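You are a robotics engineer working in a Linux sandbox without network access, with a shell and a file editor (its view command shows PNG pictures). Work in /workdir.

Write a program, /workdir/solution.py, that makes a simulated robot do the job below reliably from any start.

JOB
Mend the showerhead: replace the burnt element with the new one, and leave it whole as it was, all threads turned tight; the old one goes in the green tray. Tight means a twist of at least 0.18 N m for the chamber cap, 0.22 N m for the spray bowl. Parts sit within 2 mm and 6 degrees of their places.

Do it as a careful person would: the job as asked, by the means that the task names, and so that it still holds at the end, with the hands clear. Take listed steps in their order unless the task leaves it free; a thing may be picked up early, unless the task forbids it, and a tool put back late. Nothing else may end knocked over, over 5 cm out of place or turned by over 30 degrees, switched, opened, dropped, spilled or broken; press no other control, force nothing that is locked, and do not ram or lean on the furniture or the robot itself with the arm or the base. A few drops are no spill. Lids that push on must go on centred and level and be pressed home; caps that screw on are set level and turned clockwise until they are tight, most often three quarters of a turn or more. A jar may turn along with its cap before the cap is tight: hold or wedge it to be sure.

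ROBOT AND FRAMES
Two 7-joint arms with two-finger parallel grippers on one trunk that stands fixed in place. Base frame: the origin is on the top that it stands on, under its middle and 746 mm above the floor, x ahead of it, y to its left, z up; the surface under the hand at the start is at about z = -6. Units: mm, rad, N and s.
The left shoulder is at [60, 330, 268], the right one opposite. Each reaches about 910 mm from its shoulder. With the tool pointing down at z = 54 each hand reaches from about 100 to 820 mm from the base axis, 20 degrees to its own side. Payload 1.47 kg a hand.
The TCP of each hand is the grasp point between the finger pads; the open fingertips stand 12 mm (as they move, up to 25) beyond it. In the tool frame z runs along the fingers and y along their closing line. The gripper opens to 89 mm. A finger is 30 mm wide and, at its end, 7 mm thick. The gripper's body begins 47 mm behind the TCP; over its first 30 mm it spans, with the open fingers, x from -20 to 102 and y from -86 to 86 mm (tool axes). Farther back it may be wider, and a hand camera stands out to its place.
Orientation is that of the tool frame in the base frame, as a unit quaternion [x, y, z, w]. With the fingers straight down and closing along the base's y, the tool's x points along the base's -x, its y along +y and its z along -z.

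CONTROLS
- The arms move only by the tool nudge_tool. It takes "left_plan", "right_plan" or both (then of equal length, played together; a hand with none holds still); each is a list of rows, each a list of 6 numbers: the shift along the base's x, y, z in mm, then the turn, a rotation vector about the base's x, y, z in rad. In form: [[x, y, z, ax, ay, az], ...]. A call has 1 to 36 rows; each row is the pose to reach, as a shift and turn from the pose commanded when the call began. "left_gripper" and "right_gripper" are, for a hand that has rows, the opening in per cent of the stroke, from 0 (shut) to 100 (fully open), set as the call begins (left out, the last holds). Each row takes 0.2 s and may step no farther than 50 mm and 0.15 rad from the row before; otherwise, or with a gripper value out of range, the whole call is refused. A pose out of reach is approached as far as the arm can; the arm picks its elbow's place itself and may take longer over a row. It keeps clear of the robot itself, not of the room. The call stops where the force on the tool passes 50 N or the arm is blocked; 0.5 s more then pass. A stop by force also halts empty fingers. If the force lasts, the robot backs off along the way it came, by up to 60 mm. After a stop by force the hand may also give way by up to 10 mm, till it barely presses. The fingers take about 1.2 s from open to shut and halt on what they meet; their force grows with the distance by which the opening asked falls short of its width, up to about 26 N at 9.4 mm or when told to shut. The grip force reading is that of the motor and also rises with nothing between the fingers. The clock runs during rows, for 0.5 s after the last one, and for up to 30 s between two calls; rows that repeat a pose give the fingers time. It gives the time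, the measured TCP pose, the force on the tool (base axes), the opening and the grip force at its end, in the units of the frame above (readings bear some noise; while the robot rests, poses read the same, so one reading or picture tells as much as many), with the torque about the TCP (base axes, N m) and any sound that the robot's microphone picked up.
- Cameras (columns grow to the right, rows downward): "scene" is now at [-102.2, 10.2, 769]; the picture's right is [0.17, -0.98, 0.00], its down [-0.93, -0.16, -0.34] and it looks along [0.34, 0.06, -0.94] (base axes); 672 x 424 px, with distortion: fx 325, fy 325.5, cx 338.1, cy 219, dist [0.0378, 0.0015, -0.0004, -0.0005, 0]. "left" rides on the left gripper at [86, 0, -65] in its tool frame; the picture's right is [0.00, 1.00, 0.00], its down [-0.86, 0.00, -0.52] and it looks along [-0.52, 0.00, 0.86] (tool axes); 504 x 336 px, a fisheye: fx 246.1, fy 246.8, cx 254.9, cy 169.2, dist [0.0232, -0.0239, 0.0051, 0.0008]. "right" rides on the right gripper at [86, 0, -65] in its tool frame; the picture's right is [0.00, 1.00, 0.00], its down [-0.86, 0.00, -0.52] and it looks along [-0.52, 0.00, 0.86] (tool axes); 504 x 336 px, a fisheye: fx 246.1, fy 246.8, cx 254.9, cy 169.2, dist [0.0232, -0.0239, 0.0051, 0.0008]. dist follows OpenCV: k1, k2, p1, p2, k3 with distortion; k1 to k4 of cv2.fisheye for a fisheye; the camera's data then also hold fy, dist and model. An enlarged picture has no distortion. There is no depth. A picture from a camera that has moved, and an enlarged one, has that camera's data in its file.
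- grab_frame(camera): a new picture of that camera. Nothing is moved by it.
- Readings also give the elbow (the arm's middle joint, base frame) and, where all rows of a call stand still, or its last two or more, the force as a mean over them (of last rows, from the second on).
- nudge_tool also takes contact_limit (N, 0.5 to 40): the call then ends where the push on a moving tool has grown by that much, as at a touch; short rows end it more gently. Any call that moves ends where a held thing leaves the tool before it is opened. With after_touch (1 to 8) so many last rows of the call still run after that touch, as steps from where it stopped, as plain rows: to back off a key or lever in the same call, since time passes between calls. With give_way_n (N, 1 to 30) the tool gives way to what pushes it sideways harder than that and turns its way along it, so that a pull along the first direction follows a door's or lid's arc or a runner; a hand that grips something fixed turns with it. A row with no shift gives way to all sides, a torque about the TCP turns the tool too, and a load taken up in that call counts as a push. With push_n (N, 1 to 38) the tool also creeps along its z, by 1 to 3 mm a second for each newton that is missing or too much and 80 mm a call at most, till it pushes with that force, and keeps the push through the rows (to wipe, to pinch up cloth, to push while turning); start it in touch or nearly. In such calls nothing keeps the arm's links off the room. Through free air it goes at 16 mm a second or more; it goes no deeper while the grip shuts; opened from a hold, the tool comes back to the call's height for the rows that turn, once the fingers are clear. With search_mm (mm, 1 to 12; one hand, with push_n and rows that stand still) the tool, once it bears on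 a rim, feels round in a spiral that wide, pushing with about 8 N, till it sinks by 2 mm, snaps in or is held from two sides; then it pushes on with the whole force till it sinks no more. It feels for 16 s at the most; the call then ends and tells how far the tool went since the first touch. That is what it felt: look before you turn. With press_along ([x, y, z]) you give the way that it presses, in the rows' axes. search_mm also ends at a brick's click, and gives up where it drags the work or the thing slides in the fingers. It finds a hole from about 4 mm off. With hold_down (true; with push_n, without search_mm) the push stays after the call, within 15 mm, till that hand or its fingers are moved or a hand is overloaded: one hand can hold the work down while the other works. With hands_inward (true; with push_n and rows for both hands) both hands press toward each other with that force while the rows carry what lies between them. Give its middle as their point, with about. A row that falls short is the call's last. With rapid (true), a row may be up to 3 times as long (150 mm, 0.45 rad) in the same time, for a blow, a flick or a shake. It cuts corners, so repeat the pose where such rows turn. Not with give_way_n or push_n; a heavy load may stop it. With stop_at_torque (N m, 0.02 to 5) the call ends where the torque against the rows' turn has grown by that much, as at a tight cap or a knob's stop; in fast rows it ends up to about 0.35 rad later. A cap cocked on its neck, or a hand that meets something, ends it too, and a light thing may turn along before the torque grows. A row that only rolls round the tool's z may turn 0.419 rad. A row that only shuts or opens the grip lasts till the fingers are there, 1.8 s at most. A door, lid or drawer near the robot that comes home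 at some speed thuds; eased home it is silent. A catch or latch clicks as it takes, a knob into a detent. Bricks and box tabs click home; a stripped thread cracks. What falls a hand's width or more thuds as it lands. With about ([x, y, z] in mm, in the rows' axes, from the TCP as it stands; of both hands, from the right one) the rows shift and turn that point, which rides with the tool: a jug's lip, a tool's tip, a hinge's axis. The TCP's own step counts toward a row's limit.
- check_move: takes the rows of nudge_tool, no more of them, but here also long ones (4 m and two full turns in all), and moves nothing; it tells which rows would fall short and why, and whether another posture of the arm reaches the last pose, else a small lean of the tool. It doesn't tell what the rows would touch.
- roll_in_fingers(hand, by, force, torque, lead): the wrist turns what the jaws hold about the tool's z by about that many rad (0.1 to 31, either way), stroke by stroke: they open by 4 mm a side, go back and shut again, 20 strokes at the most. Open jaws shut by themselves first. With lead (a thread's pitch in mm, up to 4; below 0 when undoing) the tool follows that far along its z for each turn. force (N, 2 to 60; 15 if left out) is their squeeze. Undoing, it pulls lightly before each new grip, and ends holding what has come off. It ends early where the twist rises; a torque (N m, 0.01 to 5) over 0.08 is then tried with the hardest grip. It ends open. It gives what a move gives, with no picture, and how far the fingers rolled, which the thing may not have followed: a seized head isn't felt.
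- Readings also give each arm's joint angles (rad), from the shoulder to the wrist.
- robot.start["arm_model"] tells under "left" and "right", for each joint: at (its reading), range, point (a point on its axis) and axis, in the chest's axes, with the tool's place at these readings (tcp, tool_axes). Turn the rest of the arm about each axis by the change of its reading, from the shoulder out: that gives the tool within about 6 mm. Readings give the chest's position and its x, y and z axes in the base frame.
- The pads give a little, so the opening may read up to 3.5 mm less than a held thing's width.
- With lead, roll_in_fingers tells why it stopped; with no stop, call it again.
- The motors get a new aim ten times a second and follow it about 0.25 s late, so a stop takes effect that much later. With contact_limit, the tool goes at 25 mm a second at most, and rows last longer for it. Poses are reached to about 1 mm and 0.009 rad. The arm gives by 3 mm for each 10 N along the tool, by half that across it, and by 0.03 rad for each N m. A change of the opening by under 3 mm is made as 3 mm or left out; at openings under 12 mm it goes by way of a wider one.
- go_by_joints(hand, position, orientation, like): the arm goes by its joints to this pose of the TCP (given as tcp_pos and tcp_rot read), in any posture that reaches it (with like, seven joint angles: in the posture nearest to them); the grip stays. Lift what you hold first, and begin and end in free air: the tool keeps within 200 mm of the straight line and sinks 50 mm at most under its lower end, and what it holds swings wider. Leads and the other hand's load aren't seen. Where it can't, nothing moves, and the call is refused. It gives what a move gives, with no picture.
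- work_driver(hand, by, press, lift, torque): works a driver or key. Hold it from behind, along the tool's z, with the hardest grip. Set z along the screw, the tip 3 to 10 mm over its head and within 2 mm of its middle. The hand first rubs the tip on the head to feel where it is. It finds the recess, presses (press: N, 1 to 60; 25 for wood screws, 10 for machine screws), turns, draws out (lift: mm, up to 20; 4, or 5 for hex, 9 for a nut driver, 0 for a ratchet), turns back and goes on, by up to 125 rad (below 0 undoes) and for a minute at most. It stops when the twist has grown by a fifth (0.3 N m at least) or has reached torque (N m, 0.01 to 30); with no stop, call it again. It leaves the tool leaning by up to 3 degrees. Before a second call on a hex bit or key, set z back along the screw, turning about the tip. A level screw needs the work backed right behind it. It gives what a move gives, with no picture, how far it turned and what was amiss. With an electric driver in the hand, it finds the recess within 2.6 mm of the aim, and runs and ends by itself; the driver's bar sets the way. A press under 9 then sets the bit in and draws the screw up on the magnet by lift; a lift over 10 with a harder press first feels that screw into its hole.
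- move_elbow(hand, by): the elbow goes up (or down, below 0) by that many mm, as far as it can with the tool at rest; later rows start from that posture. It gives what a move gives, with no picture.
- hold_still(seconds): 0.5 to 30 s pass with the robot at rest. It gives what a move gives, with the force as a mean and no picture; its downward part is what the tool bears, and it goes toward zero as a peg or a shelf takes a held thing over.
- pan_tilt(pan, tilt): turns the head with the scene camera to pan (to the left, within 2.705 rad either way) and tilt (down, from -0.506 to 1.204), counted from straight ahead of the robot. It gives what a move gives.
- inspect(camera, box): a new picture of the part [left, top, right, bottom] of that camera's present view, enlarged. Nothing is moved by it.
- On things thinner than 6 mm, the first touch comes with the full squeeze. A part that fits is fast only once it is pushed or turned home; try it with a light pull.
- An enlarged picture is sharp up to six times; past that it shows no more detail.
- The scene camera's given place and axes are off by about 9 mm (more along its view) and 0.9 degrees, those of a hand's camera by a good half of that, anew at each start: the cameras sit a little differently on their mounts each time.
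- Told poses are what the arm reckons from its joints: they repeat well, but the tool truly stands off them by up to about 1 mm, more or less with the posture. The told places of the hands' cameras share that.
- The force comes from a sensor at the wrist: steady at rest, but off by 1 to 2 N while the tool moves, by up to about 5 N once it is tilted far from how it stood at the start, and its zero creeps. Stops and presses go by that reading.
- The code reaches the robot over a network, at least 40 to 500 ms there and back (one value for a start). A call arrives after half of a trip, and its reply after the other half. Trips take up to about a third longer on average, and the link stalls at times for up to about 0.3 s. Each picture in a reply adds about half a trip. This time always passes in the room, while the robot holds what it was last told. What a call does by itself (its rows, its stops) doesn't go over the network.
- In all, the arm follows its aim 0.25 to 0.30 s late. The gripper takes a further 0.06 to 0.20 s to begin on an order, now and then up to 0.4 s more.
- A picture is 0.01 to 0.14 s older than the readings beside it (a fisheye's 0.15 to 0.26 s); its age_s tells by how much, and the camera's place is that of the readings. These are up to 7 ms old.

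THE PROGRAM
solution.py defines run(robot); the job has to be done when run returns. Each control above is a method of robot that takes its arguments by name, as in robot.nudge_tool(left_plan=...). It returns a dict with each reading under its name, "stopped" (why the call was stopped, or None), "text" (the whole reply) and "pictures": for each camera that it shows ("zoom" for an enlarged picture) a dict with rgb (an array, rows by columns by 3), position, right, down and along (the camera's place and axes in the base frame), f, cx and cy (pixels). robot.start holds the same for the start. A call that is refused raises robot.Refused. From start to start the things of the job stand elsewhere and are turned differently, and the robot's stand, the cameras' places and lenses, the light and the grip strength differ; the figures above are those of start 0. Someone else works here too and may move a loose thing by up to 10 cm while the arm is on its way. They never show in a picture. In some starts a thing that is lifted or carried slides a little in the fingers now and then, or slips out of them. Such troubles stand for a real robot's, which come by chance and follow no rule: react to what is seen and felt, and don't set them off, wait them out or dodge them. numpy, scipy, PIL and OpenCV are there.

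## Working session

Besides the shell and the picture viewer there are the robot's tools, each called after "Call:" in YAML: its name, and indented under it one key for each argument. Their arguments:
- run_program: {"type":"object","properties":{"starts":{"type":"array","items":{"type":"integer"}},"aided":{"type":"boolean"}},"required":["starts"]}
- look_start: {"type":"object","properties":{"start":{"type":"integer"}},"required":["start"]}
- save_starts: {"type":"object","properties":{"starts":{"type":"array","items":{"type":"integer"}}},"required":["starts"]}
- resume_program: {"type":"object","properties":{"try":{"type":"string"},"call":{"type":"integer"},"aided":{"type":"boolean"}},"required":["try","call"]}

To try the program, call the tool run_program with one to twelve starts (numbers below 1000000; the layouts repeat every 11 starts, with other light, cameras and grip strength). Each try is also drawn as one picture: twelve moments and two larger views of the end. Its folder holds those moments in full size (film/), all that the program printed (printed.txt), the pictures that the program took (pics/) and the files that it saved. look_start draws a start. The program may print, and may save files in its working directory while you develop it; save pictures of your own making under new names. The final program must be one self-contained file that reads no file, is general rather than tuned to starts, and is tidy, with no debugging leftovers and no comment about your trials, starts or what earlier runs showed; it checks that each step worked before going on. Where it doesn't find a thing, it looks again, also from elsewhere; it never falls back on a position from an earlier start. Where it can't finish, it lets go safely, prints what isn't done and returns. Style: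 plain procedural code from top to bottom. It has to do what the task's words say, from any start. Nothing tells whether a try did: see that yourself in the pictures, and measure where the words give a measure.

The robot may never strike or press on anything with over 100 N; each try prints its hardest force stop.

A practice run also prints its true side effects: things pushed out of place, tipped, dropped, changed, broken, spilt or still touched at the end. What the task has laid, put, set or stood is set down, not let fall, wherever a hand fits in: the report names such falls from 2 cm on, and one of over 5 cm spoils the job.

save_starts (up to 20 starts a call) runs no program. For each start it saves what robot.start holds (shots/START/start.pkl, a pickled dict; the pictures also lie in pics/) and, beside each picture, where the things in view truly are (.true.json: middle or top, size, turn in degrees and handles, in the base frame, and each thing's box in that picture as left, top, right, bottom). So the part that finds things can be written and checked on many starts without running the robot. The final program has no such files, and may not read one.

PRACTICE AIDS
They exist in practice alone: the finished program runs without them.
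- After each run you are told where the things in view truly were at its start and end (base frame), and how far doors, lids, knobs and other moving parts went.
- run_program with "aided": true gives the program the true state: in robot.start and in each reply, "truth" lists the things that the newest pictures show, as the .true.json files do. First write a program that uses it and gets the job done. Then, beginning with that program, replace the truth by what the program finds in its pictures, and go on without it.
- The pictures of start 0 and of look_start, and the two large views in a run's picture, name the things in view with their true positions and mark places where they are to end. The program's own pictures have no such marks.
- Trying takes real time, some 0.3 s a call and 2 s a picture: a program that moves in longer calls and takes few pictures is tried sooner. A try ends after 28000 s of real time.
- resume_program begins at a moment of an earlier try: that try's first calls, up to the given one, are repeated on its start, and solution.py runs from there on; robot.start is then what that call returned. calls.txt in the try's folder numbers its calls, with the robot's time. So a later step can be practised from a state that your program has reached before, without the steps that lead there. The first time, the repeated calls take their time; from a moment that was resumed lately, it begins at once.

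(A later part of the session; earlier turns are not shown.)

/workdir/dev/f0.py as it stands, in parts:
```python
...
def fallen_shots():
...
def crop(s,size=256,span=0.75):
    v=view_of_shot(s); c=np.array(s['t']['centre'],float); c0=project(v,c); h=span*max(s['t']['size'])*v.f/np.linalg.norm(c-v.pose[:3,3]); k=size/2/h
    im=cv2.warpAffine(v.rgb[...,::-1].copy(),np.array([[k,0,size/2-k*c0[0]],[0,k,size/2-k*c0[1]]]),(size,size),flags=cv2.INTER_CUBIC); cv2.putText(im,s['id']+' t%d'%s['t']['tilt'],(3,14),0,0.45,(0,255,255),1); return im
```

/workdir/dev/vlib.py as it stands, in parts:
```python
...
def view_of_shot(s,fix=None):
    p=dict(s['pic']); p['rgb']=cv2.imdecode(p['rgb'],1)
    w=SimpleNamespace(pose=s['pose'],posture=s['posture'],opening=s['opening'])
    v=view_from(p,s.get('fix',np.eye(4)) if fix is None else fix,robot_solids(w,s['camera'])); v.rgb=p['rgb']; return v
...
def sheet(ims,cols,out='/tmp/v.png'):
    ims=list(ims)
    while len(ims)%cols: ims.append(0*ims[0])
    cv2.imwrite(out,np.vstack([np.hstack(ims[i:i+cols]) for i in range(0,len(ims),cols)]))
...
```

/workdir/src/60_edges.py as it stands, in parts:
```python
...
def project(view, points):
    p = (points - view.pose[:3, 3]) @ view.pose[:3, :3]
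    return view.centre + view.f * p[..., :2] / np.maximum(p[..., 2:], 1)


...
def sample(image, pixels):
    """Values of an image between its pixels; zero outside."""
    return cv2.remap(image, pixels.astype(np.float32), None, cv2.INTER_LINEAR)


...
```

```bash
cd /workdir && cat src/83_threads.py src/86_holding.py src/90_job.py
```

```text
# ---------------------------------------------------------------- threads and seats

ROLLING_OPENING = 72.0
THREAD_TURN = 9.33


def turn_tool(w, hand, angle, rise=0.0, stride=0.13, **options):
    return nudge(w, hand, np.outer(eased(abs(angle) / stride), [0, 0, rise, 0, 0, angle]), **options)


def roll_of(w, hand):
    return station_of(hand, w.pose[hand])[3]


def regrip(w, hand, angle):
    """Open, roll round the threaded load, and grip it again, squarely and on the body's axis."""
    load, T = w.load[hand], load_pose(w, hand)
    part, axis = PARTS[load.name], w.things['body'][:2, 3]
    station = np.r_[axis, T[2, 3] + part.grip, roll_of(w, hand) + angle, 0]
    push = w.force[hand][2] - w.unloaded[hand]
    nudge(w, hand, [[0, 0, 0.3 * max(push, 0), 0, 0, 0]])
    set_fingers(w, hand, ROLLING_OPENING)
    require(not turn_tool(w, hand, angle, stride=0.3), f'the hand met something as it rolled round the {load.name}')
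    settle(w, hand, pose_at(hand, station))
    w.unloaded[hand] = weigh(w, hand)
    require(shut_on(w, hand, part.width), f'the {load.name} is no longer between the fingers')
    load.in_tool = np.linalg.inv(pose_at(hand, station)) @ upright(*axis, T[2, 3], yaw_of(T))


def comes_off(w, hand):
    """Pull lightly at the threaded load. True if nothing but its weight holds it."""
    T = w.pose[hand]
    rose = move_straight(w, hand, raised(T, 4), 0.7, contact_limit=3)
    log(w, 'pull', rose, w.unloaded[hand] - w.force[hand][2], w.pose[hand][2, 3] - T[2, 3])  # dbg
    if rose and w.unloaded[hand] - weigh(w, hand) < PARTS[w.load[hand].name].weight + 1.2:
        return True
    move_straight(w, hand, T)
    return False


def turning_grip(w, hand, name):
    """The grip on a threaded part that leaves the longest stroke for undoing it."""
    low = w.site.hold.rolls[0]
    stations = stations_round(hand, w.things[name], grips_for(name)[0][0], 64 if PARTS[name].round else 2)
    costs = (stations[:, 3] - low) % (2 * np.pi) + 10 * is_barred(w, stations)
    return SimpleNamespace(station=stations[costs.argmin()], width=PARTS[name].width, gap=1)


def unscrew(w, hand):
    """Turn the load off its neck."""
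    name, turned = w.load[hand].name, 0
    while turned < 10 * np.pi:
        angle = np.clip(w.site.hold.rolls[1] - roll_of(w, hand), 0.05, np.pi)
        stopped = turn_tool(w, hand, angle, THREAD_PITCH * angle / (2 * np.pi), stop_at_torque=1.5)
        log(w, 'undo', angle, stopped, w.force[hand], w.twist[hand], w.pose[hand][:3, 3])  # dbg
        require(not stopped, f'the {name} does not turn')
        turned += angle
        if turned > 1.4 * np.pi and comes_off(w, hand):
            return
        regrip(w, hand, -np.pi)
    raise RuntimeError(f'the {name} does not come off')


def screw_tight(w, hand):
    """Turn the load, which rests on its neck, clockwise. True once it takes the twist asked for."""
    name, turned, slowly_until = w.load[hand].name, 0, 0
    held_at = np.linalg.inv(w.load[hand].in_tool)[:3, 3]
    if np.linalg.norm(held_at - (0, 0, PARTS[name].grip)) > 2.5 or abs(w.pose[hand][2, 0]) > 0.04:
        regrip(w, hand, 0)
    while turned < 10 * np.pi:
        roll = roll_of(w, hand)
        room = roll - w.site.hold.rolls[0]
        if room < 0.1:
            regrip(w, hand, np.pi)
            continue
        if turned < slowly_until:
            turn_tool(w, hand, -0.05, stride=0.025)
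            if w.twist[hand] >= TIGHT_TWIST[name]:
                log(w, 'tight', turned, w.twist[hand], w.force[hand])  # dbg
                return True
        elif turn_tool(w, hand, -min(np.pi, room), stride=0.1, push_n=4, stop_at_torque=0.08):
            slowly_until = turned + roll - roll_of(w, hand) + 0.7
        turned += max(roll - roll_of(w, hand), 0.02)
        log(w, 'do up', turned, w.force[hand], w.twist[hand], w.pose[hand][:3, 3])  # dbg
    return False


def off_seat(w, hand):
    """How far the load stands above its seat."""
    return load_pose(w, hand)[2, 3] - seat_of(w, w.load[hand].name)[2, 3]


def is_seated(w, hand, name):
    """Look whether a part that was just let go sits in its place; in doubt, also from other sides."""
    for roll in (None, -1.0, 1.0):
        if roll is None or hover(w, hand, apply(seat_of(w, name), (0, 0, PARTS[name].grip)), 200, roll=roll):
            if name != 'bowl':
                look_closely(w, hand, 'body')
            seat = seat_of(w, name)
            T = spot(w, hand, name, seat[:2, 3], CLOSE_BY, tilt=0.02)
            log(w, 'SEAT', name, *([None] if T is None else (T[:3, 3] - seat[:3, 3], np.degrees(tilt_of(T)))))  # dbg
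            if T is not None and np.abs(T[:3, 3] - seat[:3, 3]).max() < 3 and tilt_of(T) < 0.08:
                return True
    return False


def mount(w, hand):
    """Put the load in its place on the body. True if it is there; if it jams, the hand takes it up again."""
    name = w.load[hand].name
    T = carry_over(w, hand, seat_of(w, name), 2 if 'element' in name else ANY_WAY, PARTS[name].clear, to_body=True)
    if T is None:
        return False
    lower_until_touch(w, hand, raised(T, 9), 12)
    if not still_holds(w, hand):
        return False
    log(w, 'touch', name, off_seat(w, hand), w.force[hand])  # dbg
    w.mounted.append(name)
    if off_seat(w, hand) > (8 if name in TIGHT_TWIST else 3):
        nudge(w, hand, np.zeros((5, 6)), push_n=8, search_mm=4)
        log(w, 'searched', name, off_seat(w, hand), w.force[hand])  # dbg
    if name in TIGHT_TWIST:
        tight = screw_tight(w, hand)
        home = tight and off_seat(w, hand) < 3
        if not home:
            unscrew(w, hand)
    else:
        nudge(w, hand, np.zeros((5, 6)), push_n=8)
        home = off_seat(w, hand) < 3
    log(w, 'seated', name, off_seat(w, hand), w.force[hand])  # dbg
    if not home:
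        lift(w, hand)
        return False
    let_go(w, hand)
    return is_seated(w, hand, name)
# ---------------------------------------------------------------- the showerhead as a whole

def shift_showerhead(w, goal):
    """Slide the closed showerhead by its rib to another pose, or as near to it as the arms can."""
    for _ in range(5):
        step = step_between(w.things['body'], goal)
        ways = {hand: plan_shift(w, hand, goal, 4) for hand in HANDS}
        hand = max(HANDS, key=lambda hand: ways[hand].merit - w.cameras[hand].doubt)
        if len(ways[hand].stations) < 2 or (np.linalg.norm(step[:2]) < 8 and abs(step[5]) < 0.06):
            return
        if calibrate(w, hand) and grip(w, hand, 'bowl', plan_shift(w, hand, goal, 4)):
            start = w.pose[hand]
            way = [pose_at(hand, above(station, 0.5)) for station in plan_shift(w, hand, goal, 4).stations]
            while way and not (is_at(w, hand, way[0]) and within_reach(w, hand, way + [raised(way[-1], LOOK_HEIGHT)])):
                way.pop()
            play(w, hand, way, contact_limit=8)
            log(w, 'shifted', len(way), w.force[hand], w.twist[hand])  # dbg
            move_showerhead(w, w.pose[hand] @ np.linalg.inv(start))
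            set_fingers(w, hand, PARTS['bowl'].width + FINGER_PLAY)
            move_straight(w, hand, raised(w.pose[hand], LOOK_HEIGHT), 12)
            look_closely(w, hand, 'bowl')
        rest(w, hand)
        if 'bowl' in w.lost:
            locate_showerhead(w)


def release_pipe(w):
    hand, w.holder = w.holder, None
    if hand:
        set_fingers(w, hand, HOLD_OPENING)
        move_straight(w, hand, w.pose[hand] @ frame((0, 0, -50)), 10)
        rest(w, hand)


def hold_pipe(w):
    """Grip the pipe with the hand that doesn't work. True if it holds."""
    hand, hold = OTHER[w.site.worker], w.site.hold
    T = hold_pose(w.things['body'], *hold.lean)
    rest(w, w.site.worker)
    set_fingers(w, hand, HOLD_OPENING)
    before = nearest_posture(hand, T @ frame((0, 0, -50)), hold.posture)
    if before is None or not take_posture(w, hand, before):
        rest(w, hand)
        return False
    w.holder = hand
    if move_straight(w, hand, T, 5, contact_limit=6):
        settle(w, hand, T)
        if shut_on(w, hand, 22):
            log(w, 'hold', w.opening[hand], w.force[hand], w.posture[hand], hold.posture)  # dbg
            return True
    release_pipe(w)
    return False


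def take_hold(w):
    """See to it that the showerhead stands where both arms have room, and is held there."""
    if w.holder and apart(w.things['body'], w.site.body) < 10:
        return
    release_pipe(w)
    for attempt in range(6):
        make_way(w, HANDS)
        site = plan_site(w, 10 if attempt else 4)
        require(site is not None, 'there is no room to hold and turn the showerhead')
        log(w, 'site', site.worker, step_between(w.things['body'], site.body), site.hold.gap)  # dbg
        w.site = site
        if site.away:
            shift_showerhead(w, site.body)
        elif calibrate(w, site.worker) and hold_pipe(w):
            return
        elif 'bowl' in w.mounted:
            locate_showerhead(w)
        else:
            find(w, 'body')
    raise RuntimeError('the showerhead can not be held by its pipe')
# ---------------------------------------------------------------- the job

def hand_for(w, name):
    """The hand that is to take a part: if it has room the working one, but the other one for a part that lies."""
    first = OTHER[w.site.worker] if lies(w.things[name]) else w.site.worker
    make_way(w, [OTHER[first]])
    if (name in w.mounted and name in TIGHT_TWIST) or (first != w.holder and plan_grip(w, first, name).gap > 3):
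        return first
    make_way(w, HANDS)
    release_pipe(w)
    gaps = {hand: plan_grip(w, hand, name).gap for hand in HANDS}
    hand = max(HANDS, key=lambda hand: min(gaps[hand], 8) + 5 * (hand == first))
    require(gaps[hand] > 0, f'neither hand has room to take the {name}')
    if not is_astray(w, 'bowl', w.things['bowl']):
        require(calibrate(w, OTHER[w.site.worker]), 'the second hand camera can not be calibrated')
    return hand


def fetch(w, name):
    """Try to take a part into a hand, upright, from wherever it is."""
    if name in w.lost:
        find(w, name, w.site.worker)
    hand, lying = hand_for(w, name), lies(w.things[name])
    if name in TIGHT_TWIST and hand == w.site.worker and not is_astray(w, name, w.things[name]):
        take_hold(w)
        hand = w.site.worker
    make_way(w, [OTHER[hand]])
    screwed_on = name in w.mounted and name in TIGHT_TWIST
    if pick(w, hand, name, turning_grip(w, hand, name) if screwed_on else plan_grip(w, hand, name)):
        if screwed_on:
            unscrew(w, hand)
        if lift(w, hand) and lying:
            hand_over(w, hand)


def move_part(w, name, deliver):
    """Fetch a part and deliver it, starting over from where things stand till that has worked."""
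    for _ in range(12):
        if not w.load:
            fetch(w, name)
        for hand in list(w.load):
            if deliver is mount and name in TIGHT_TWIST and not w.holder:
                lay_aside(w, hand)
            elif deliver(w, hand):
                return
    raise RuntimeError(f'the {name} could not be brought to its place')


def set_down_loads(w):
    """Free the hands: a part on the body stays there, one that lay is laid back, any other is stood on the table."""
    for hand, load in list(w.load.items()):
        if lies(load.origin):
            T = load.origin @ np.linalg.inv(load.in_tool)
            require(travel(w, hand, station_of(hand, T), LOOK_HEIGHT), f'the {load.name} can not be laid back')
            lower_until_touch(w, hand, T, 3)
        if lies(load.origin) or load.name in w.mounted:
            let_go(w, hand)
        else:
            lay_aside(w, hand)


def withdraw(w):
    set_down_loads(w)
    make_way(w, HANDS)
    release_pipe(w)


def run(robot):
    w = SimpleNamespace(robot=robot, pose={}, posture={}, opening={}, force={}, twist={}, unloaded={}, cameras={},
                        things={}, mounted=['old element', 'cap', 'disc', 'bowl'], lost={}, load={}, unknown=[],
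                        table=-5.0, holder=None, barred=[], seat_yaw={})
    take_readings(w, robot.start)
    note_cameras(w, robot.start['pictures'])
    w.aim = dict(w.pose)
    steps = [('take off the spray bowl', 'bowl', lay_aside),
             ('take off the baffle disc', 'disc', lay_aside),
             ('take off the chamber cap', 'cap', lay_aside),
             ('lay the burnt element in the tray', 'old element', put_in_tray),
             ('plug in the new element', 'new element', mount),
             ('screw the chamber cap tight', 'cap', mount),
             ('put back the baffle disc', 'disc', mount),
             ('screw the spray bowl tight', 'bowl', mount)]
    try:
        survey(w)
        home = w.things['body']
        w.seat_yaw['bowl'] = yaw_of(w.things['bowl']) - yaw_of(home) + THREAD_TURN
        take_hold(w)
        while steps:
            move_part(w, *steps[0][1:])
            del steps[0]
        withdraw(w)
        shift_showerhead(w, home)
    except (RuntimeError, robot.Refused) as trouble:
        print(f'Stopped: {trouble}.')
        try:
            withdraw(w)
        except (RuntimeError, robot.Refused) as trouble:
            print(f'The hands are not clear: {trouble}.')
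    except Exception:  # dbg
        crashed()  # dbg
    print('Not done: ' + ', '.join(step[0] for step in steps) + '.' if steps else 'The showerhead is mended.')
    report(w)  # dbg
```

```bash
cd /workdir && cat dev/dbg.py dev/drop.py dev/plan.py dev/collect.py dev/build.py dev/ed.py dev/lg.sh; cat dev/vlib.py dev/f1.py dev/f2.py
```

```text
import pickle, time, sys
np.set_printoptions(precision=2, suppress=True, linewidth=250)
DBG = SimpleNamespace(log=open('log.txt', 'w'), clock=0, calls=0, truth={}, shots=[], near=(999,), low=(999,))
def log(w, *a):
    print(f'{DBG.calls:3d} {DBG.clock:6.1f}', *[round(float(x), 2) if isinstance(x, (float, np.floating)) else x for x in a], file=DBG.log, flush=True)
NAMES = {'showerhead body': 'body', 'spray bowl': 'bowl', 'chamber cap': 'cap', 'baffle disc': 'disc', 'burnt element': 'old element', 'new element': 'new element', 'tray': 'tray', 'small wooden block': 'block', 'showerhead leaflet': 'leaflet'}
def true_pose(t):
    n = NAMES[t['name']]; c = np.array(t['centre'], float); y = np.radians(t['yaw']); z = t['foot_top_z'][0]
    if n == 'body':
        d = y+np.pi; return upright(c[0]-38.5*np.cos(d), c[1]-38.5*np.sin(d), z, wrap(d))
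    return upright(c[0], c[1], z, wrap(y+(np.pi/2 if n in ('bowl', 'old element', 'new element', 'leaflet') else 0)))
def note_truth(r):
    DBG.now = {NAMES[t['name']]: t for t in r.get('truth', []) if t['name'] in NAMES}
    for t in r.get('truth', []):
        if t['name'] == 'green tray' and 'top' in t: DBG.now['tray'] = dict(name='tray', centre=t['top'], yaw=t['yaw'], tilt=0, foot_top_z=[t['top'][2]-4, t['top'][2]+24])
    DBG.truth.update(DBG.now)
_command = command
def command(w, control, **arguments):
    if not DBG.calls: note_truth(w.robot.start)
    DBG.calls += 1
    r = _command(w, control, **arguments)
    DBG.clock = r.get('clock', DBG.clock)
    if control in ('nudge_tool', 'go_by_joints') and 'leaflet' in w.things:
        for h in HANDS:
            c, rad = present_balls(w, h); g = (distance_to(solids_of({'leaflet': w.things['leaflet']}), c)-rad)[0]
            DBG.near = min(DBG.near, (round(g.min()), int(g.argmin()), DBG.calls)); DBG.low = min(DBG.low, (round((c[0, :13, 2]-rad[:13]).min()), DBG.calls))
    if r.get('pictures'):
        note_truth(r)
    if control == 'inspect':
        c = dict(r['pictures']['zoom']); c['rgb'] = cv2.imencode('.png', c['rgb'])[1]
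        fr = sys._getframe(2); tag = fr.f_code.co_name+' '+str(fr.f_locals.get('name', ''))
        DBG.shots.append(dict(tag=tag, by=sys._getframe(3).f_code.co_name, near=fr.f_locals.get('near'), radius=fr.f_locals.get('radius'), table=w.table, camera=arguments['camera'], pic=c, fix=w.cameras[arguments['camera']].fix, doubt=w.cameras[arguments['camera']].doubt, pose=dict(w.pose), posture=dict(w.posture), opening=dict(w.opening), truth=dict(DBG.truth), call=DBG.calls, mounted=list(w.mounted), things=dict(w.things), load={h: vars(l).copy() for h, l in w.load.items()}))
    ex = [l for l in r['text'].split('\n') if not l.startswith(('left_', 'right_', 'clock', 'chest', 'head', 'stops so far')) and 'joints allow' not in l]
    if ex and control not in ('inspect', 'grab_frame') and 'every row is in reach' not in r['text']: log(w, '     >', control, ' | '.join(ex).replace("the force on the tool changed by as much as was asked; the commanded pose now lies on the row's line, as far along as the tool got", 'touch')[:300])
    return r
def report(w):
    command(w, 'grab_frame', camera='scene')
    for n, t in DBG.truth.items(): log(w, n, t['centre'], t['yaw'], t['tilt'], t['foot_top_z'])
    pickle.dump(DBG.shots, open('shots.pkl', 'wb'))
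    T = DBG.truth
    if 'body' in T:
        b = true_pose(T['body'])
        print('END', *[f"{n[:4]}{(np.array(T[n]['centre'])-b[:3,3]).round().astype(int)}t{T[n]['tilt']}" for n in ('new element', 'bowl') if n in T], 'old t', T.get('old element', {}).get('tilt'), DBG.near, DBG.low, 'cpu', round(time.process_time()))
def log_seen(w, name, before, T):
    e = ''
    if name in DBG.truth:
        d = step_between(true_pose(DBG.truth[name]), T); e = ('err', d[:3], round(float(np.degrees(wrap(yaw_of(T)-yaw_of(true_pose(DBG.truth[name])), 2*np.pi/SYMMETRY.get(name, 2)))), 1), 'tilt', DBG.truth[name]['tilt'])
        if name in PARTS and (is_astray(w, name, T) or DBG.truth[name]['tilt'] > 3):
            H = max(s.at[2, 3]+s.half[2] for s in SOLIDS[name]); e = ('ASTRAY err', apply(T, (0, 0, H/2))-DBG.truth[name]['centre'], 'tilt', np.degrees(tilt_of(T)), DBG.truth[name]['tilt'])
    log(w, 'SEEN', name, step_between(before, T)[:3], *e)
    if apart(before, T) > 30: print('MOVED', name, step_between(before, T)[:2].round(), DBG.clock)
def log_held(w, hand, seen):
    l = w.load[hand]; e = ''
    if l.name in DBG.now:
        t = DBG.now[l.name]; H = max(s.at[2, 3]+s.half[2] for s in SOLIDS[l.name])
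        d = (np.array(t['centre'])-apply(w.pose[hand] @ l.in_tool, (0, 0, H/2))) @ w.pose[hand][:3, :3]; e = ('true', d, t['tilt'])
        if np.linalg.norm(d) > 3.5 or t['tilt'] > 2: print('SLID', l.name, d, t['tilt'], DBG.clock)
        if seen is not None: e = ((apply(seen, (0, 0, H/2))-apply(w.pose[hand] @ l.in_tool, (0, 0, H/2))) @ w.pose[hand][:3, :3], np.degrees(tilt_of(seen)))+e
    log(w, 'HELD', l.name, *e)
def crashed():
    import traceback
    t = traceback.extract_tb(sys.exc_info()[2])
    print('CRASH', repr(sys.exc_info()[1])[:150], ' < '.join(f'{f.name}:{f.lineno}' for f in t[::-1][:6]))
def log_slip(w, hand):
    l = w.load[hand]; T = load_pose(w, hand)
    command(w, 'hold_still', seconds=1); command(w, 'grab_frame', camera=hand); t = DBG.now.get(l.name, {})
    print('SLIP at', T[:3, 3].round(), 'now', t.get('centre'), 'tilt', t.get('tilt'), DBG.clock)
_nudge = nudge
def nudge(w, hand, rows, opening=None, **options):
    r = _nudge(w, hand, rows, opening, **options)
    f = sys._getframe(1)
    while f is not None and f.f_code.co_name != 'grip': f = f.f_back
    if f is not None and f.f_locals['name'] == 'new element' and 'station' in f.f_locals:
        old = DBG.truth.get('new element'); command(w, 'grab_frame', camera=hand); t = DBG.truth.get('new element')
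        if old and (np.linalg.norm(np.subtract(t['centre'], old['centre'])) > 3 or abs(t['tilt']-old['tilt']) > 3): print('CHANGED in', sys._getframe(1).f_code.co_name, DBG.calls, w.pose[hand][2, 3], w.opening[hand], old['centre'], t['centre'], t['tilt'])
    return r
# practice only: let parts fall on purpose to exercise the recovery
RNG = None; DROPS = {}
def drop_it(w, hand, how):
    name = w.load[hand].name
    if how == 'here':
        st = station_of(hand, w.pose[hand])
    for place in free_spots(w, 'bowl') + free_spots(w, 'cap'):
        if how == 'here': break
        if how == 'body':
            place = w.things['body'] @ upright(*RNG.uniform(-25, 25, 2), 0); pitches = [0]; zs = [PARTS[name].seat + PARTS[name].clear + PARTS[name].grip]
        elif how in ('block', 'tray'):
            place = w.things[how] @ upright(*RNG.uniform(-45, 45, 2), 0); pitches = [0]; zs = [60 + PARTS[name].grip]
        else:
            pitches = {'bowl': (2.7, -2.7, 2.4, -2.4), 'disc': (2.4, -2.4, 2.1, -2.1), 'cap': (1.3, 1.1)}.get(name, (1.0, 0.7, -0.6)); zs = {'bowl': (250,), 'disc': (200, 260)}.get(name, (80, 110))
        sts = np.array([(*place[:2, 3], w.table + z, r, p) for z in zs for p in pitches for r in RNG.permutation(np.linspace(-2.6, 2.6, 14))])
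        g = arm_gaps(w, hand, usual_postures(hand, sts), 80)
        if any(travel(w, hand, s) for s in sts[g > 15][:3]): break
    else:
        print('could not drop', name); return
    if hand not in w.load: return
    T = load_pose(w, hand); set_fingers(w, hand, 85); command(w, 'hold_still', seconds=3)
    w.lost[name] = T[:2, 3]; del w.load[hand]; move_straight(w, hand, raised(w.pose[hand], 60)); command(w, 'grab_frame', camera=hand); t = DBG.now.get(name, {})
    print('DROP', name, how, T[:3, 3].round(), '->', t.get('centre'), t.get('tilt'), DBG.calls); log(w, 'DROP', name, how)
_fetch = fetch
def fetch(w, name):
    global RNG
    if RNG is None:
        RNG = np.random.default_rng(int(abs(w.robot.start['left_tcp_pos'][0]) * 10))
        for n, hows in PLAN.items(): DROPS[n] = str(RNG.choice(hows))
    _fetch(w, name)
    if w.load and DROPS.get(name):
        drop_it(w, list(w.load)[0], DROPS.pop(name))
_hand_over = hand_over
def hand_over(w, giver):
    c = DBG.calls; n = w.load[giver].name; _hand_over(w, giver); print('HANDED', n, list(w.load), c, DBG.calls)
PLAN = {'old element': ['tip'], 'new element': ['tip'], 'cap': ['tip', '']}
PLAN = {'bowl': ['tip', 'tip', 'block', 'tray'], 'disc': ['tip', 'tip', 'body', 'block'], 'cap': ['tip', 'tip', 'block'], 'old element': ['tip', 'tip', 'body'], 'new element': ['tip', 'tip', 'tip', 'body']}
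_att = attitudes_of
def attitudes_of(w, name):
    return _att(w, name)[:1]
def shot(w, camera, name, near, radius):
    zoom(w, camera, np.vstack([ring(radius + (100 if name == 'bowl' else 45), z, 16, *near[:2])[:, :3] for z in (w.table, w.table + 90)]))
def move_part(w, name, deliver):
    if deliver is mount and name != 'new element': return
    for _ in range(5):
        if name in DROPS or RNG is None: fetch(w, name)
    if w.load: lay_aside(w, list(w.load)[0]); return
    hand = w.site.worker; near = w.lost.pop(name)
    shot(w, hand, name, near, 120); rest(w, hand); command(w, 'grab_frame', camera='scene'); shot(w, 'scene', name, near, 210)
    c = np.array(DBG.truth[name]['centre'], float); print('  lies', c, DBG.truth[name]['tilt'])
    if c[2] < -50: return
    w.things[name] = upright(*c[:2], w.table)
    if hover(w, hand, np.r_[near, w.table + 140], 330): shot(w, hand, name, near, 210)
    for roll, d in ((0, 240), (1.5, 200), (-1.2, 170)):
        if hover(w, hand, np.r_[c[:2], w.table + 95 if name == 'bowl' else max(c[2] + 30, w.table + 66)], d, roll=roll): shot(w, hand, name, c[:2] + RNG.uniform(-8, 8, 2), 25)
def shift_showerhead(w, goal, _s=shift_showerhead):
    if 'bowl' in w.mounted: _s(w, goal)
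import sys,glob
src=''.join(open(f).read().rstrip('\n')+'\n\n\n' for f in sorted(glob.glob('/workdir/src/*.py')))
if len(sys.argv)==1: src='\n'.join(l for l in src.split('\n') if not l.endswith('# dbg'))
src+=''.join(open(f).read().rstrip('\n')+'\n\n\n' for f in sys.argv[1:])
open('/workdir/solution.py','w').write(src.rstrip('\n')+'\n')
compile(src,'solution.py','exec'); print(len(src.split('\n')),'lines')
import re
def swap(path, old, new):
    s=open('/workdir/src/'+path).read(); assert s.count(old)==1,(s.count(old),old); open('/workdir/src/'+path,'w').write(s.replace(old,new))
def func(path, name, new):
    s=open('/workdir/src/'+path).read(); m=re.search(r'^def '+name+r'\(.*?(?=^\n\n\S|\Z)',s,re.S|re.M); assert m,name
    new=new.strip('\n'); rest=s[m.end():]
    open('/workdir/src/'+path,'w').write(s[:m.start()]+(new+'\n'+rest if new else rest.lstrip('\n')))
#!/bin/bash
# usage: lg.sh start pattern
d=$(ls -d /workdir/runs/*_start$1 | tail -1); grep -E "$2" $d/log.txt | cut -c1-${3:-150}
import pickle,glob,time,sys
for f in sorted(glob.glob('/workdir/src/*.py')): exec(open(f).read())
np.set_printoptions(precision=2, suppress=True, linewidth=200)
exec(open('/workdir/dev/dbg.py').read().split('def note_truth')[0].replace("open('log.txt', 'w')","sys.stdout"))
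def load_shots(d):
    S=pickle.load(open(d+'/shots.pkl','rb'))
    for s in S: s['dir']=d
    return S
def view_of_shot(s,fix=None):
    p=dict(s['pic']); p['rgb']=cv2.imdecode(p['rgb'],1)
    w=SimpleNamespace(pose=s['pose'],posture=s['posture'],opening=s['opening'])
    v=view_from(p,s.get('fix',np.eye(4)) if fix is None else fix,robot_solids(w,s['camera'])); v.rgb=p['rgb']; return v
def draw(v,model,T,solids=(),size=400,crop=True,text='',im=None,col=(0,255,0)):
    pts,n=outline(v,model,T); seen=in_sight(v,pts,solids); px=project(v,pts)
    if crop:
        c=(px.min(0)+px.max(0))/2; h=(px.max(0)-px.min(0)).max()*0.62
    else: h=max(v.rgb.shape)/2; c=np.array([h,h])
    k=size/2/h; M=np.array([[k,0,size/2-k*c[0]],[0,k,size/2-k*c[1]]])
    if im is None:
        im=cv2.warpAffine(v.rgb[...,::-1].copy(),M,(size,size),flags=cv2.INTER_CUBIC); im=(255*(im/max(np.percentile(im,99.5),1)).clip(0,1)**0.8).astype(np.uint8)
    q=px*k+M[:,2]
    for p,m,s in zip(q,n,seen):
        t=np.array([-m[1],m[0]])*2
        cv2.line(im,tuple(((p-t)*16).astype(int).tolist()),tuple(((p+t)*16).astype(int).tolist()),col if s else (0,0,255),1,cv2.LINE_AA,4)
    cv2.putText(im,text,(3,14),0,0.45,(0,255,255),1); return im
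def sheet(ims,cols,out='/tmp/v.png'):
    ims=list(ims)
    while len(ims)%cols: ims.append(0*ims[0])
    cv2.imwrite(out,np.vstack([np.hstack(ims[i:i+cols]) for i in range(0,len(ims),cols)]))
def offline_fix(S,hand):
    V=[]
    for s in S:
        if s['tag']=='spot bowl' and s['camera']==hand and s['doubt']>1 and s['radius']<=30:
            v=view_of_shot(s,np.eye(4)); T=true_pose(s['truth']['bowl']); m=model_of({'bowl':np.eye(4)})
            pl=T[:3,3]+np.array(list(product(np.arange(-20,21,1.2),np.arange(-20,21,1.2),[0])))
            F=best_fit(v,'bowl',search(v,m,pl,1.2,[yaw_of(T)])[:3],np.array([10,10,12,.03,.03,.1]),4)
            if F is not None: V.append((v.pose,np.linalg.inv(v.pose)@F))
    if len(V)<4: return None
    tb=true_table(S)
    def mis(x):
        rows=[np.r_[b[:3,3]-x[6:9],b[:2,2],wrap(yaw_of(b)-x[9],np.pi)] for b in [t@from_step(x[:6])@s for t,s in V[-5:]]]
        return np.r_[np.ravel(rows/np.repeat([.4,.004],3)),x[:6]/np.repeat([5,.008],3),(x[8]-tb-44.7)/.2]
    return from_step(least_squares(mis,np.r_[np.zeros(6),T[:3,3],yaw_of(T)]).x[:6])
def true_table(S):
    t=S[3]['truth']; return (t['body']['foot_top_z'][0]+t['bowl']['centre'][2]-89.4+t['bowl']['foot_top_z'][1]-133.8)/3
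def world_of(s):
    return SimpleNamespace(pose=s['pose'],posture=s['posture'],opening=s['opening'],things=dict(s['things']),mounted=s['mounted'],table=s['table'],load={h:SimpleNamespace(**l) for h,l in s['load'].items()},cameras={s['camera']:SimpleNamespace(doubt=s['doubt'])})
exec(open('/workdir/dev/f0.py').read())
names=sys.argv[1].split(','); radii=[int(r) for r in sys.argv[2].split(',')]; step=int(sys.argv[3]) if len(sys.argv)>3 else 1
L=[]
def log(w,*a): L.append(a)
if len(sys.argv)>4:
    for k in LEAST_MATCH: LEAST_MATCH[k]=float(sys.argv[4])
ims=[]
for s in [s for s in fallen_shots() if any(n in s['name'] for n in names) and s['radius'] in radii][::step]:
    name=s['name']; w=world_of(s); w.lost={name:0}; v=view_of_shot(s); zoom=lambda *a:v; t=time.time(); L.clear(); c=np.array(s['t']['centre'],float)
    if np.abs(c[:2]-s['near']).max()>s['radius']+5 or not in_sight(v,c[None]+(0,0,15))[0]: vis='hidden'
    else: vis=''
    T=spot(w,s['camera'],name,s['near'],max(s['radius'],30)); e=None if T is None else apply(T,(0,0,s['t']['size'][2]/2))-c
    print(s['id'],name[:4],s['camera'][:2],vis,round(time.time()-t,1),L[0][-1][:2],[round(float(l[-1]),2) for l in L[1:]],e if e is None else (e.round(1),round(np.degrees(tilt_of(T)))),s['t']['tilt'])
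    ims.append(crop(s,213) if T is None else draw(v,model_of(name,T),T,size=213,text=s['id']))
sheet(ims,6)
exec(open('/workdir/dev/f0.py').read())
def log(w,*a): pass
ims=[]
for s in [s for s in fallen_shots() if 'element' in s['name'] and s['radius']==25 and s['t']['tilt']<100][1::3]:
    name=s['name']; w=world_of(s); w.lost={name:0}; v=view_of_shot(s); c=np.array(s['t']['centre'],float)
    A=attitudes_of(w,name)[-1]; m=model_of(name,A); R=[]
    for sp in range(0,180,30):
        G=guesses(v,name,A@upright(0,0,0,np.radians(sp)),c[:2],6,1.2,0.7,[])[:1]
        for T in G:
            T=fit(v,m,T,np.array([3,3,3,.02,.02,.3]),3); R.append((match(v,m,T),T))
    sc,T=max(R,key=lambda r:r[0]); print(s['id'],np.array([r[0] for r in R]),apply(T,(0,0,31))-c,A[2,3]-w.table)
    ims.append(draw(v,m,T,size=420,text=s['id']))
sheet(ims[:6],3)
```

```bash
cd /workdir && ls runs | tail -40; diff <(cat dev/src_032/*.py) <(cat src/*.py) | wc -l; du -sh runs
```

```text
028_start20
028_start21
028_start27
028_start28
028_start29
029_start20
029_start28
029_start29
029_start30
029_start31
029_start32
030_start32
030_start33
030_start34
030_start35
030_start36
030_start37
030_start40
031_start41
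031_start46
032_start33
032_start40
032_start42
032_start43
032_start44
032_start45
032_start47
032_start48
032_start49
032_start50
032_start51
032_start55
033_start0
033_start1
033_start13
033_start3
033_start4
033_start5
033_start51
033_start8
506
3.4G	runs
```

```bash
cd /workdir && cat dev/f0.py && python3 dev/f1.py bowl 25 1
```

```text
exec(open('/workdir/dev/vlib.py').read())
def fallen_shots():
    out=[]
    for d in sorted(glob.glob('/workdir/runs/033_*')):
        if d.endswith('start1'): continue
        S=load_shots(d)
        for i,s in enumerate(S):
            if s['tag'].startswith('shot'):
                s['name']=s['tag'][5:]; s['id']=d.split('start')[1]+':'+str(s['call']); s['t']=s['truth'][s['name']]; out.append(s)
    return out
def crop(s,size=256,span=0.75):
    v=view_of_shot(s); c=np.array(s['t']['centre'],float); c0=project(v,c); h=span*max(s['t']['size'])*v.f/np.linalg.norm(c-v.pose[:3,3]); k=size/2/h
    im=cv2.warpAffine(v.rgb[...,::-1].copy(),np.array([[k,0,size/2-k*c0[0]],[0,k,size/2-k*c0[1]]]),(size,size),flags=cv2.INTER_CUBIC); cv2.putText(im,s['id']+' t%d'%s['t']['tilt'],(3,14),0,0.45,(0,255,255),1); return im
0:149 bowl ri  2.2 [0.44 0.42] [0.35, 0.54] (array([ -2.4,   4.5, -15.9]), 158) 26
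0:152 bowl ri  1.8 [0.46 0.45] [0.6] (array([ -1. ,   3. , -18.5]), 158) 26
0:156 bowl ri  1.8 [0.47 0.43] [0.54] (array([ -2.2,   5. , -20. ]), 157) 26
13:203 bowl ri  0.7 [0.69 0.68] [0.77] (array([-17.6,  -0.2, -24.9]), 167) 163
13:206 bowl ri  0.8 [0.68 0.67] [0.72] (array([-12.8,  -4.1,  -7.7]), 165) 163
13:209 bowl ri  0.7 [0.63 0.57] [0.71] (array([ 1.7, -0.3, -6.8]), 163) 163
3:175 bowl ri  1.9 [0.92 0.92] [0.46] (array([-0. ,  0.9, -1. ]), 9) 8
3:178 bowl ri  2.0 [0.91 0.82] [0.46] (array([-0.4,  0.5, -1.9]), 8) 8
3:181 bowl ri  2.0 [0.89 0.7 ] [0.45] (array([-0. ,  0.8, -1.2]), 8) 8
4:228 bowl ri  1.2 [0.66 0.65] [0.78] (array([ -0.8,   2.8, -16.3]), 159) 163
4:231 bowl ri  1.9 [0.61 0.61] [0.68] (array([-10.2,  -7.5,  -8.8]), 165) 163
4:234 bowl ri  1.8 [0.67 0.64] [0.56] (array([-9.5, -8.8, -4.8]), 162) 163
5:152 bowl ri  1.2 [0.77 0.59] [0.76] (array([  0.6,  -1.6, -15.8]), 159) 163
5:155 bowl ri  1.8 [0.66 0.58] [0.63] (array([  2.6,  14.6, -13.5]), 163) 163
5:159 bowl ri  1.1 [0.64 0.5 ] [0.73] (array([  0.6,  -1.3, -10.7]), 159) 163
51:162 bowl ri  2.2 [0.28 0.27] [0.35, 0.35] None 86
51:165 bowl ri  2.1 [0.27 0.27] [0.35, 0.35] None 86
51:169 bowl ri  2.2 [0.28 0.27] [0.35, 0.35] None 86
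8:210 bowl ri  1.2 [0.8  0.69] [0.82] (array([ -7.2,  -0.5, -16.3]), 167) 180
8:213 bowl ri  1.2 [0.73 0.72] [0.72] (array([ 3.8,  7.5, -8.3]), 164) 180
8:216 bowl ri  1.2 [0.7  0.69] [0.68] (array([ 0.4,  8.4, -4.9]), 162) 180
```

View /tmp/v.png

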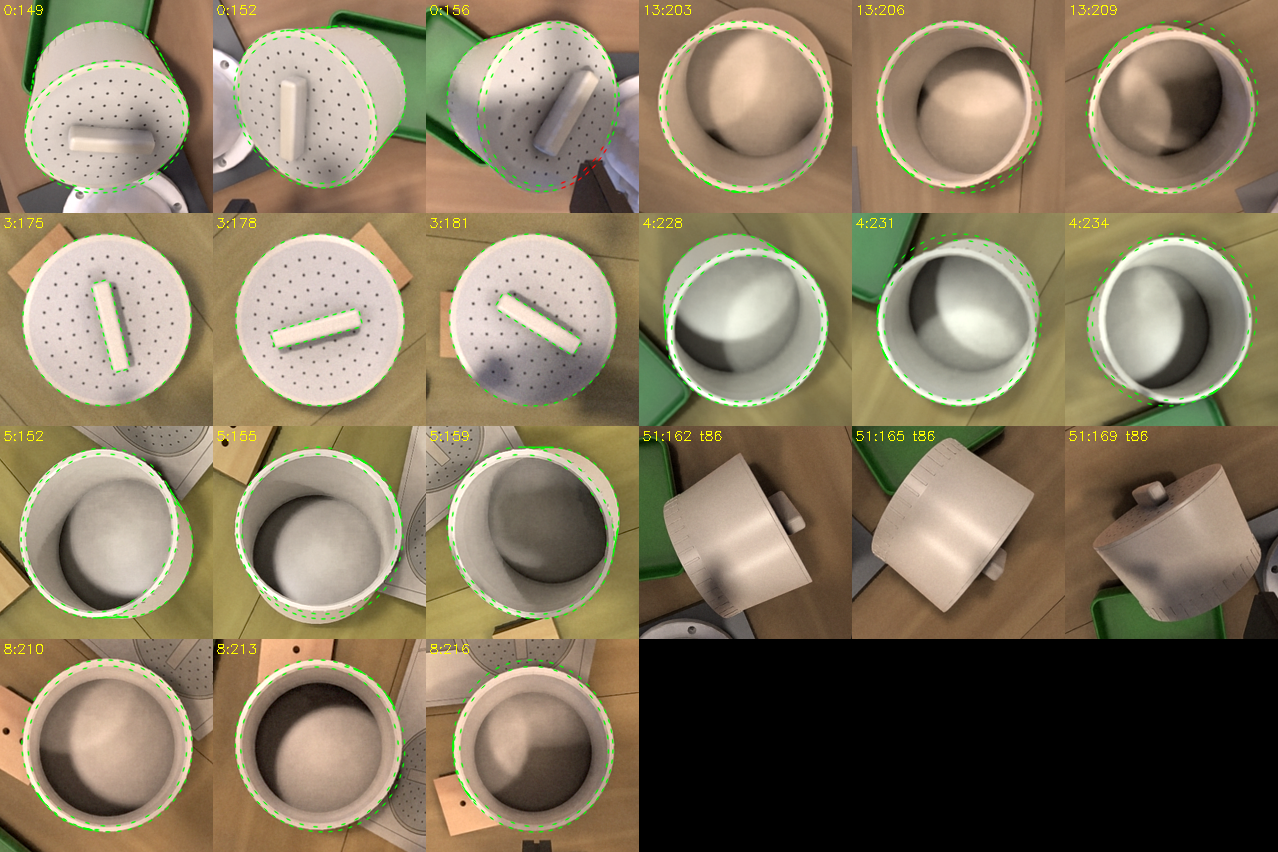

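```bash
cd /workdir && cat > dev/f3.py <<'E'
exec(open('/workdir/dev/f0.py').read())
ims=[]
for s in [s for s in fallen_shots() if s['name']=='bowl' and s['radius']==25 and s['t']['tilt']==180]:
    v=view_of_shot(s); c=np.array(s['t']['centre'],float); print(s['t'], s['table'])
    z=s['table']+89
    a=np.linspace(0,2*np.pi,90,endpoint=False); r=np.arange(45,64,0.25)
    P=np.stack([c[0]+np.outer(np.cos(a),r),c[1]+np.outer(np.sin(a),r),np.full((90,len(r)),z)],-1)
    I=sample(v.image,project(v,P)); g=np.linalg.norm(np.diff(I,axis=1),axis=2)
    for lo,hi in ((45,53.5),(53.5,62)):
        m=(r[:-1]>lo)&(r[:-1]<hi); rr=r[:-1][m][g[:,m].argmax(1)]+.125; print(lo,hi,np.percentile(rr,[10,25,50,75,90]))
for s in [s for s in fallen_shots() if s['name']=='bowl' and s['radius']==25 and s['t']['tilt']==86]: ims.append(crop(s,426,0.7)); print(s['t'],s['table'])
sheet(ims,3)
E
python3 dev/f3.py
```

```text
{'name': 'spray bowl', 'centre': [249.0, -129.0, 44.0], 'size': [118.0, 118.0, 89.0], 'yaw': 150.0, 'tilt': 180, 'foot_top_z': [0.0, 89.0]} -1.642625152598029
45 53.5 [50.12 50.12 50.62 50.88 51.38]
53.5 62 [54.38 54.62 54.88 55.12 55.12]
{'name': 'spray bowl', 'centre': [249.0, -129.0, 44.0], 'size': [118.0, 118.0, 89.0], 'yaw': 150.0, 'tilt': 180, 'foot_top_z': [0.0, 89.0]} -1.642625152598029
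45 53.5 [50.12 50.12 50.38 50.88 51.88]
53.5 62 [54.62 54.69 54.88 55.12 55.12]
{'name': 'spray bowl', 'centre': [249.0, -129.0, 44.0], 'size': [118.0, 118.0, 89.0], 'yaw': 150.0, 'tilt': 180, 'foot_top_z': [0.0, 89.0]} -1.642625152598029
45 53.5 [50.12 50.38 50.38 51.12 51.62]
53.5 62 [54.62 54.88 54.88 55.12 55.38]
{'name': 'spray bowl', 'centre': [172.0, -203.0, 47.0], 'size': [118.0, 118.0, 89.0], 'yaw': -81.0, 'tilt': 86, 'foot_top_z': [-27.0, 122.0]} -11.933259607733717
{'name': 'spray bowl', 'centre': [172.0, -203.0, 47.0], 'size': [118.0, 118.0, 89.0], 'yaw': -81.0, 'tilt': 86, 'foot_top_z': [-27.0, 122.0]} -11.933259607733717
{'name': 'spray bowl', 'centre': [172.0, -203.0, 47.0], 'size': [118.0, 118.0, 89.0], 'yaw': -81.0, 'tilt': 86, 'foot_top_z': [-27.0, 122.0]} -11.933259607733717
```

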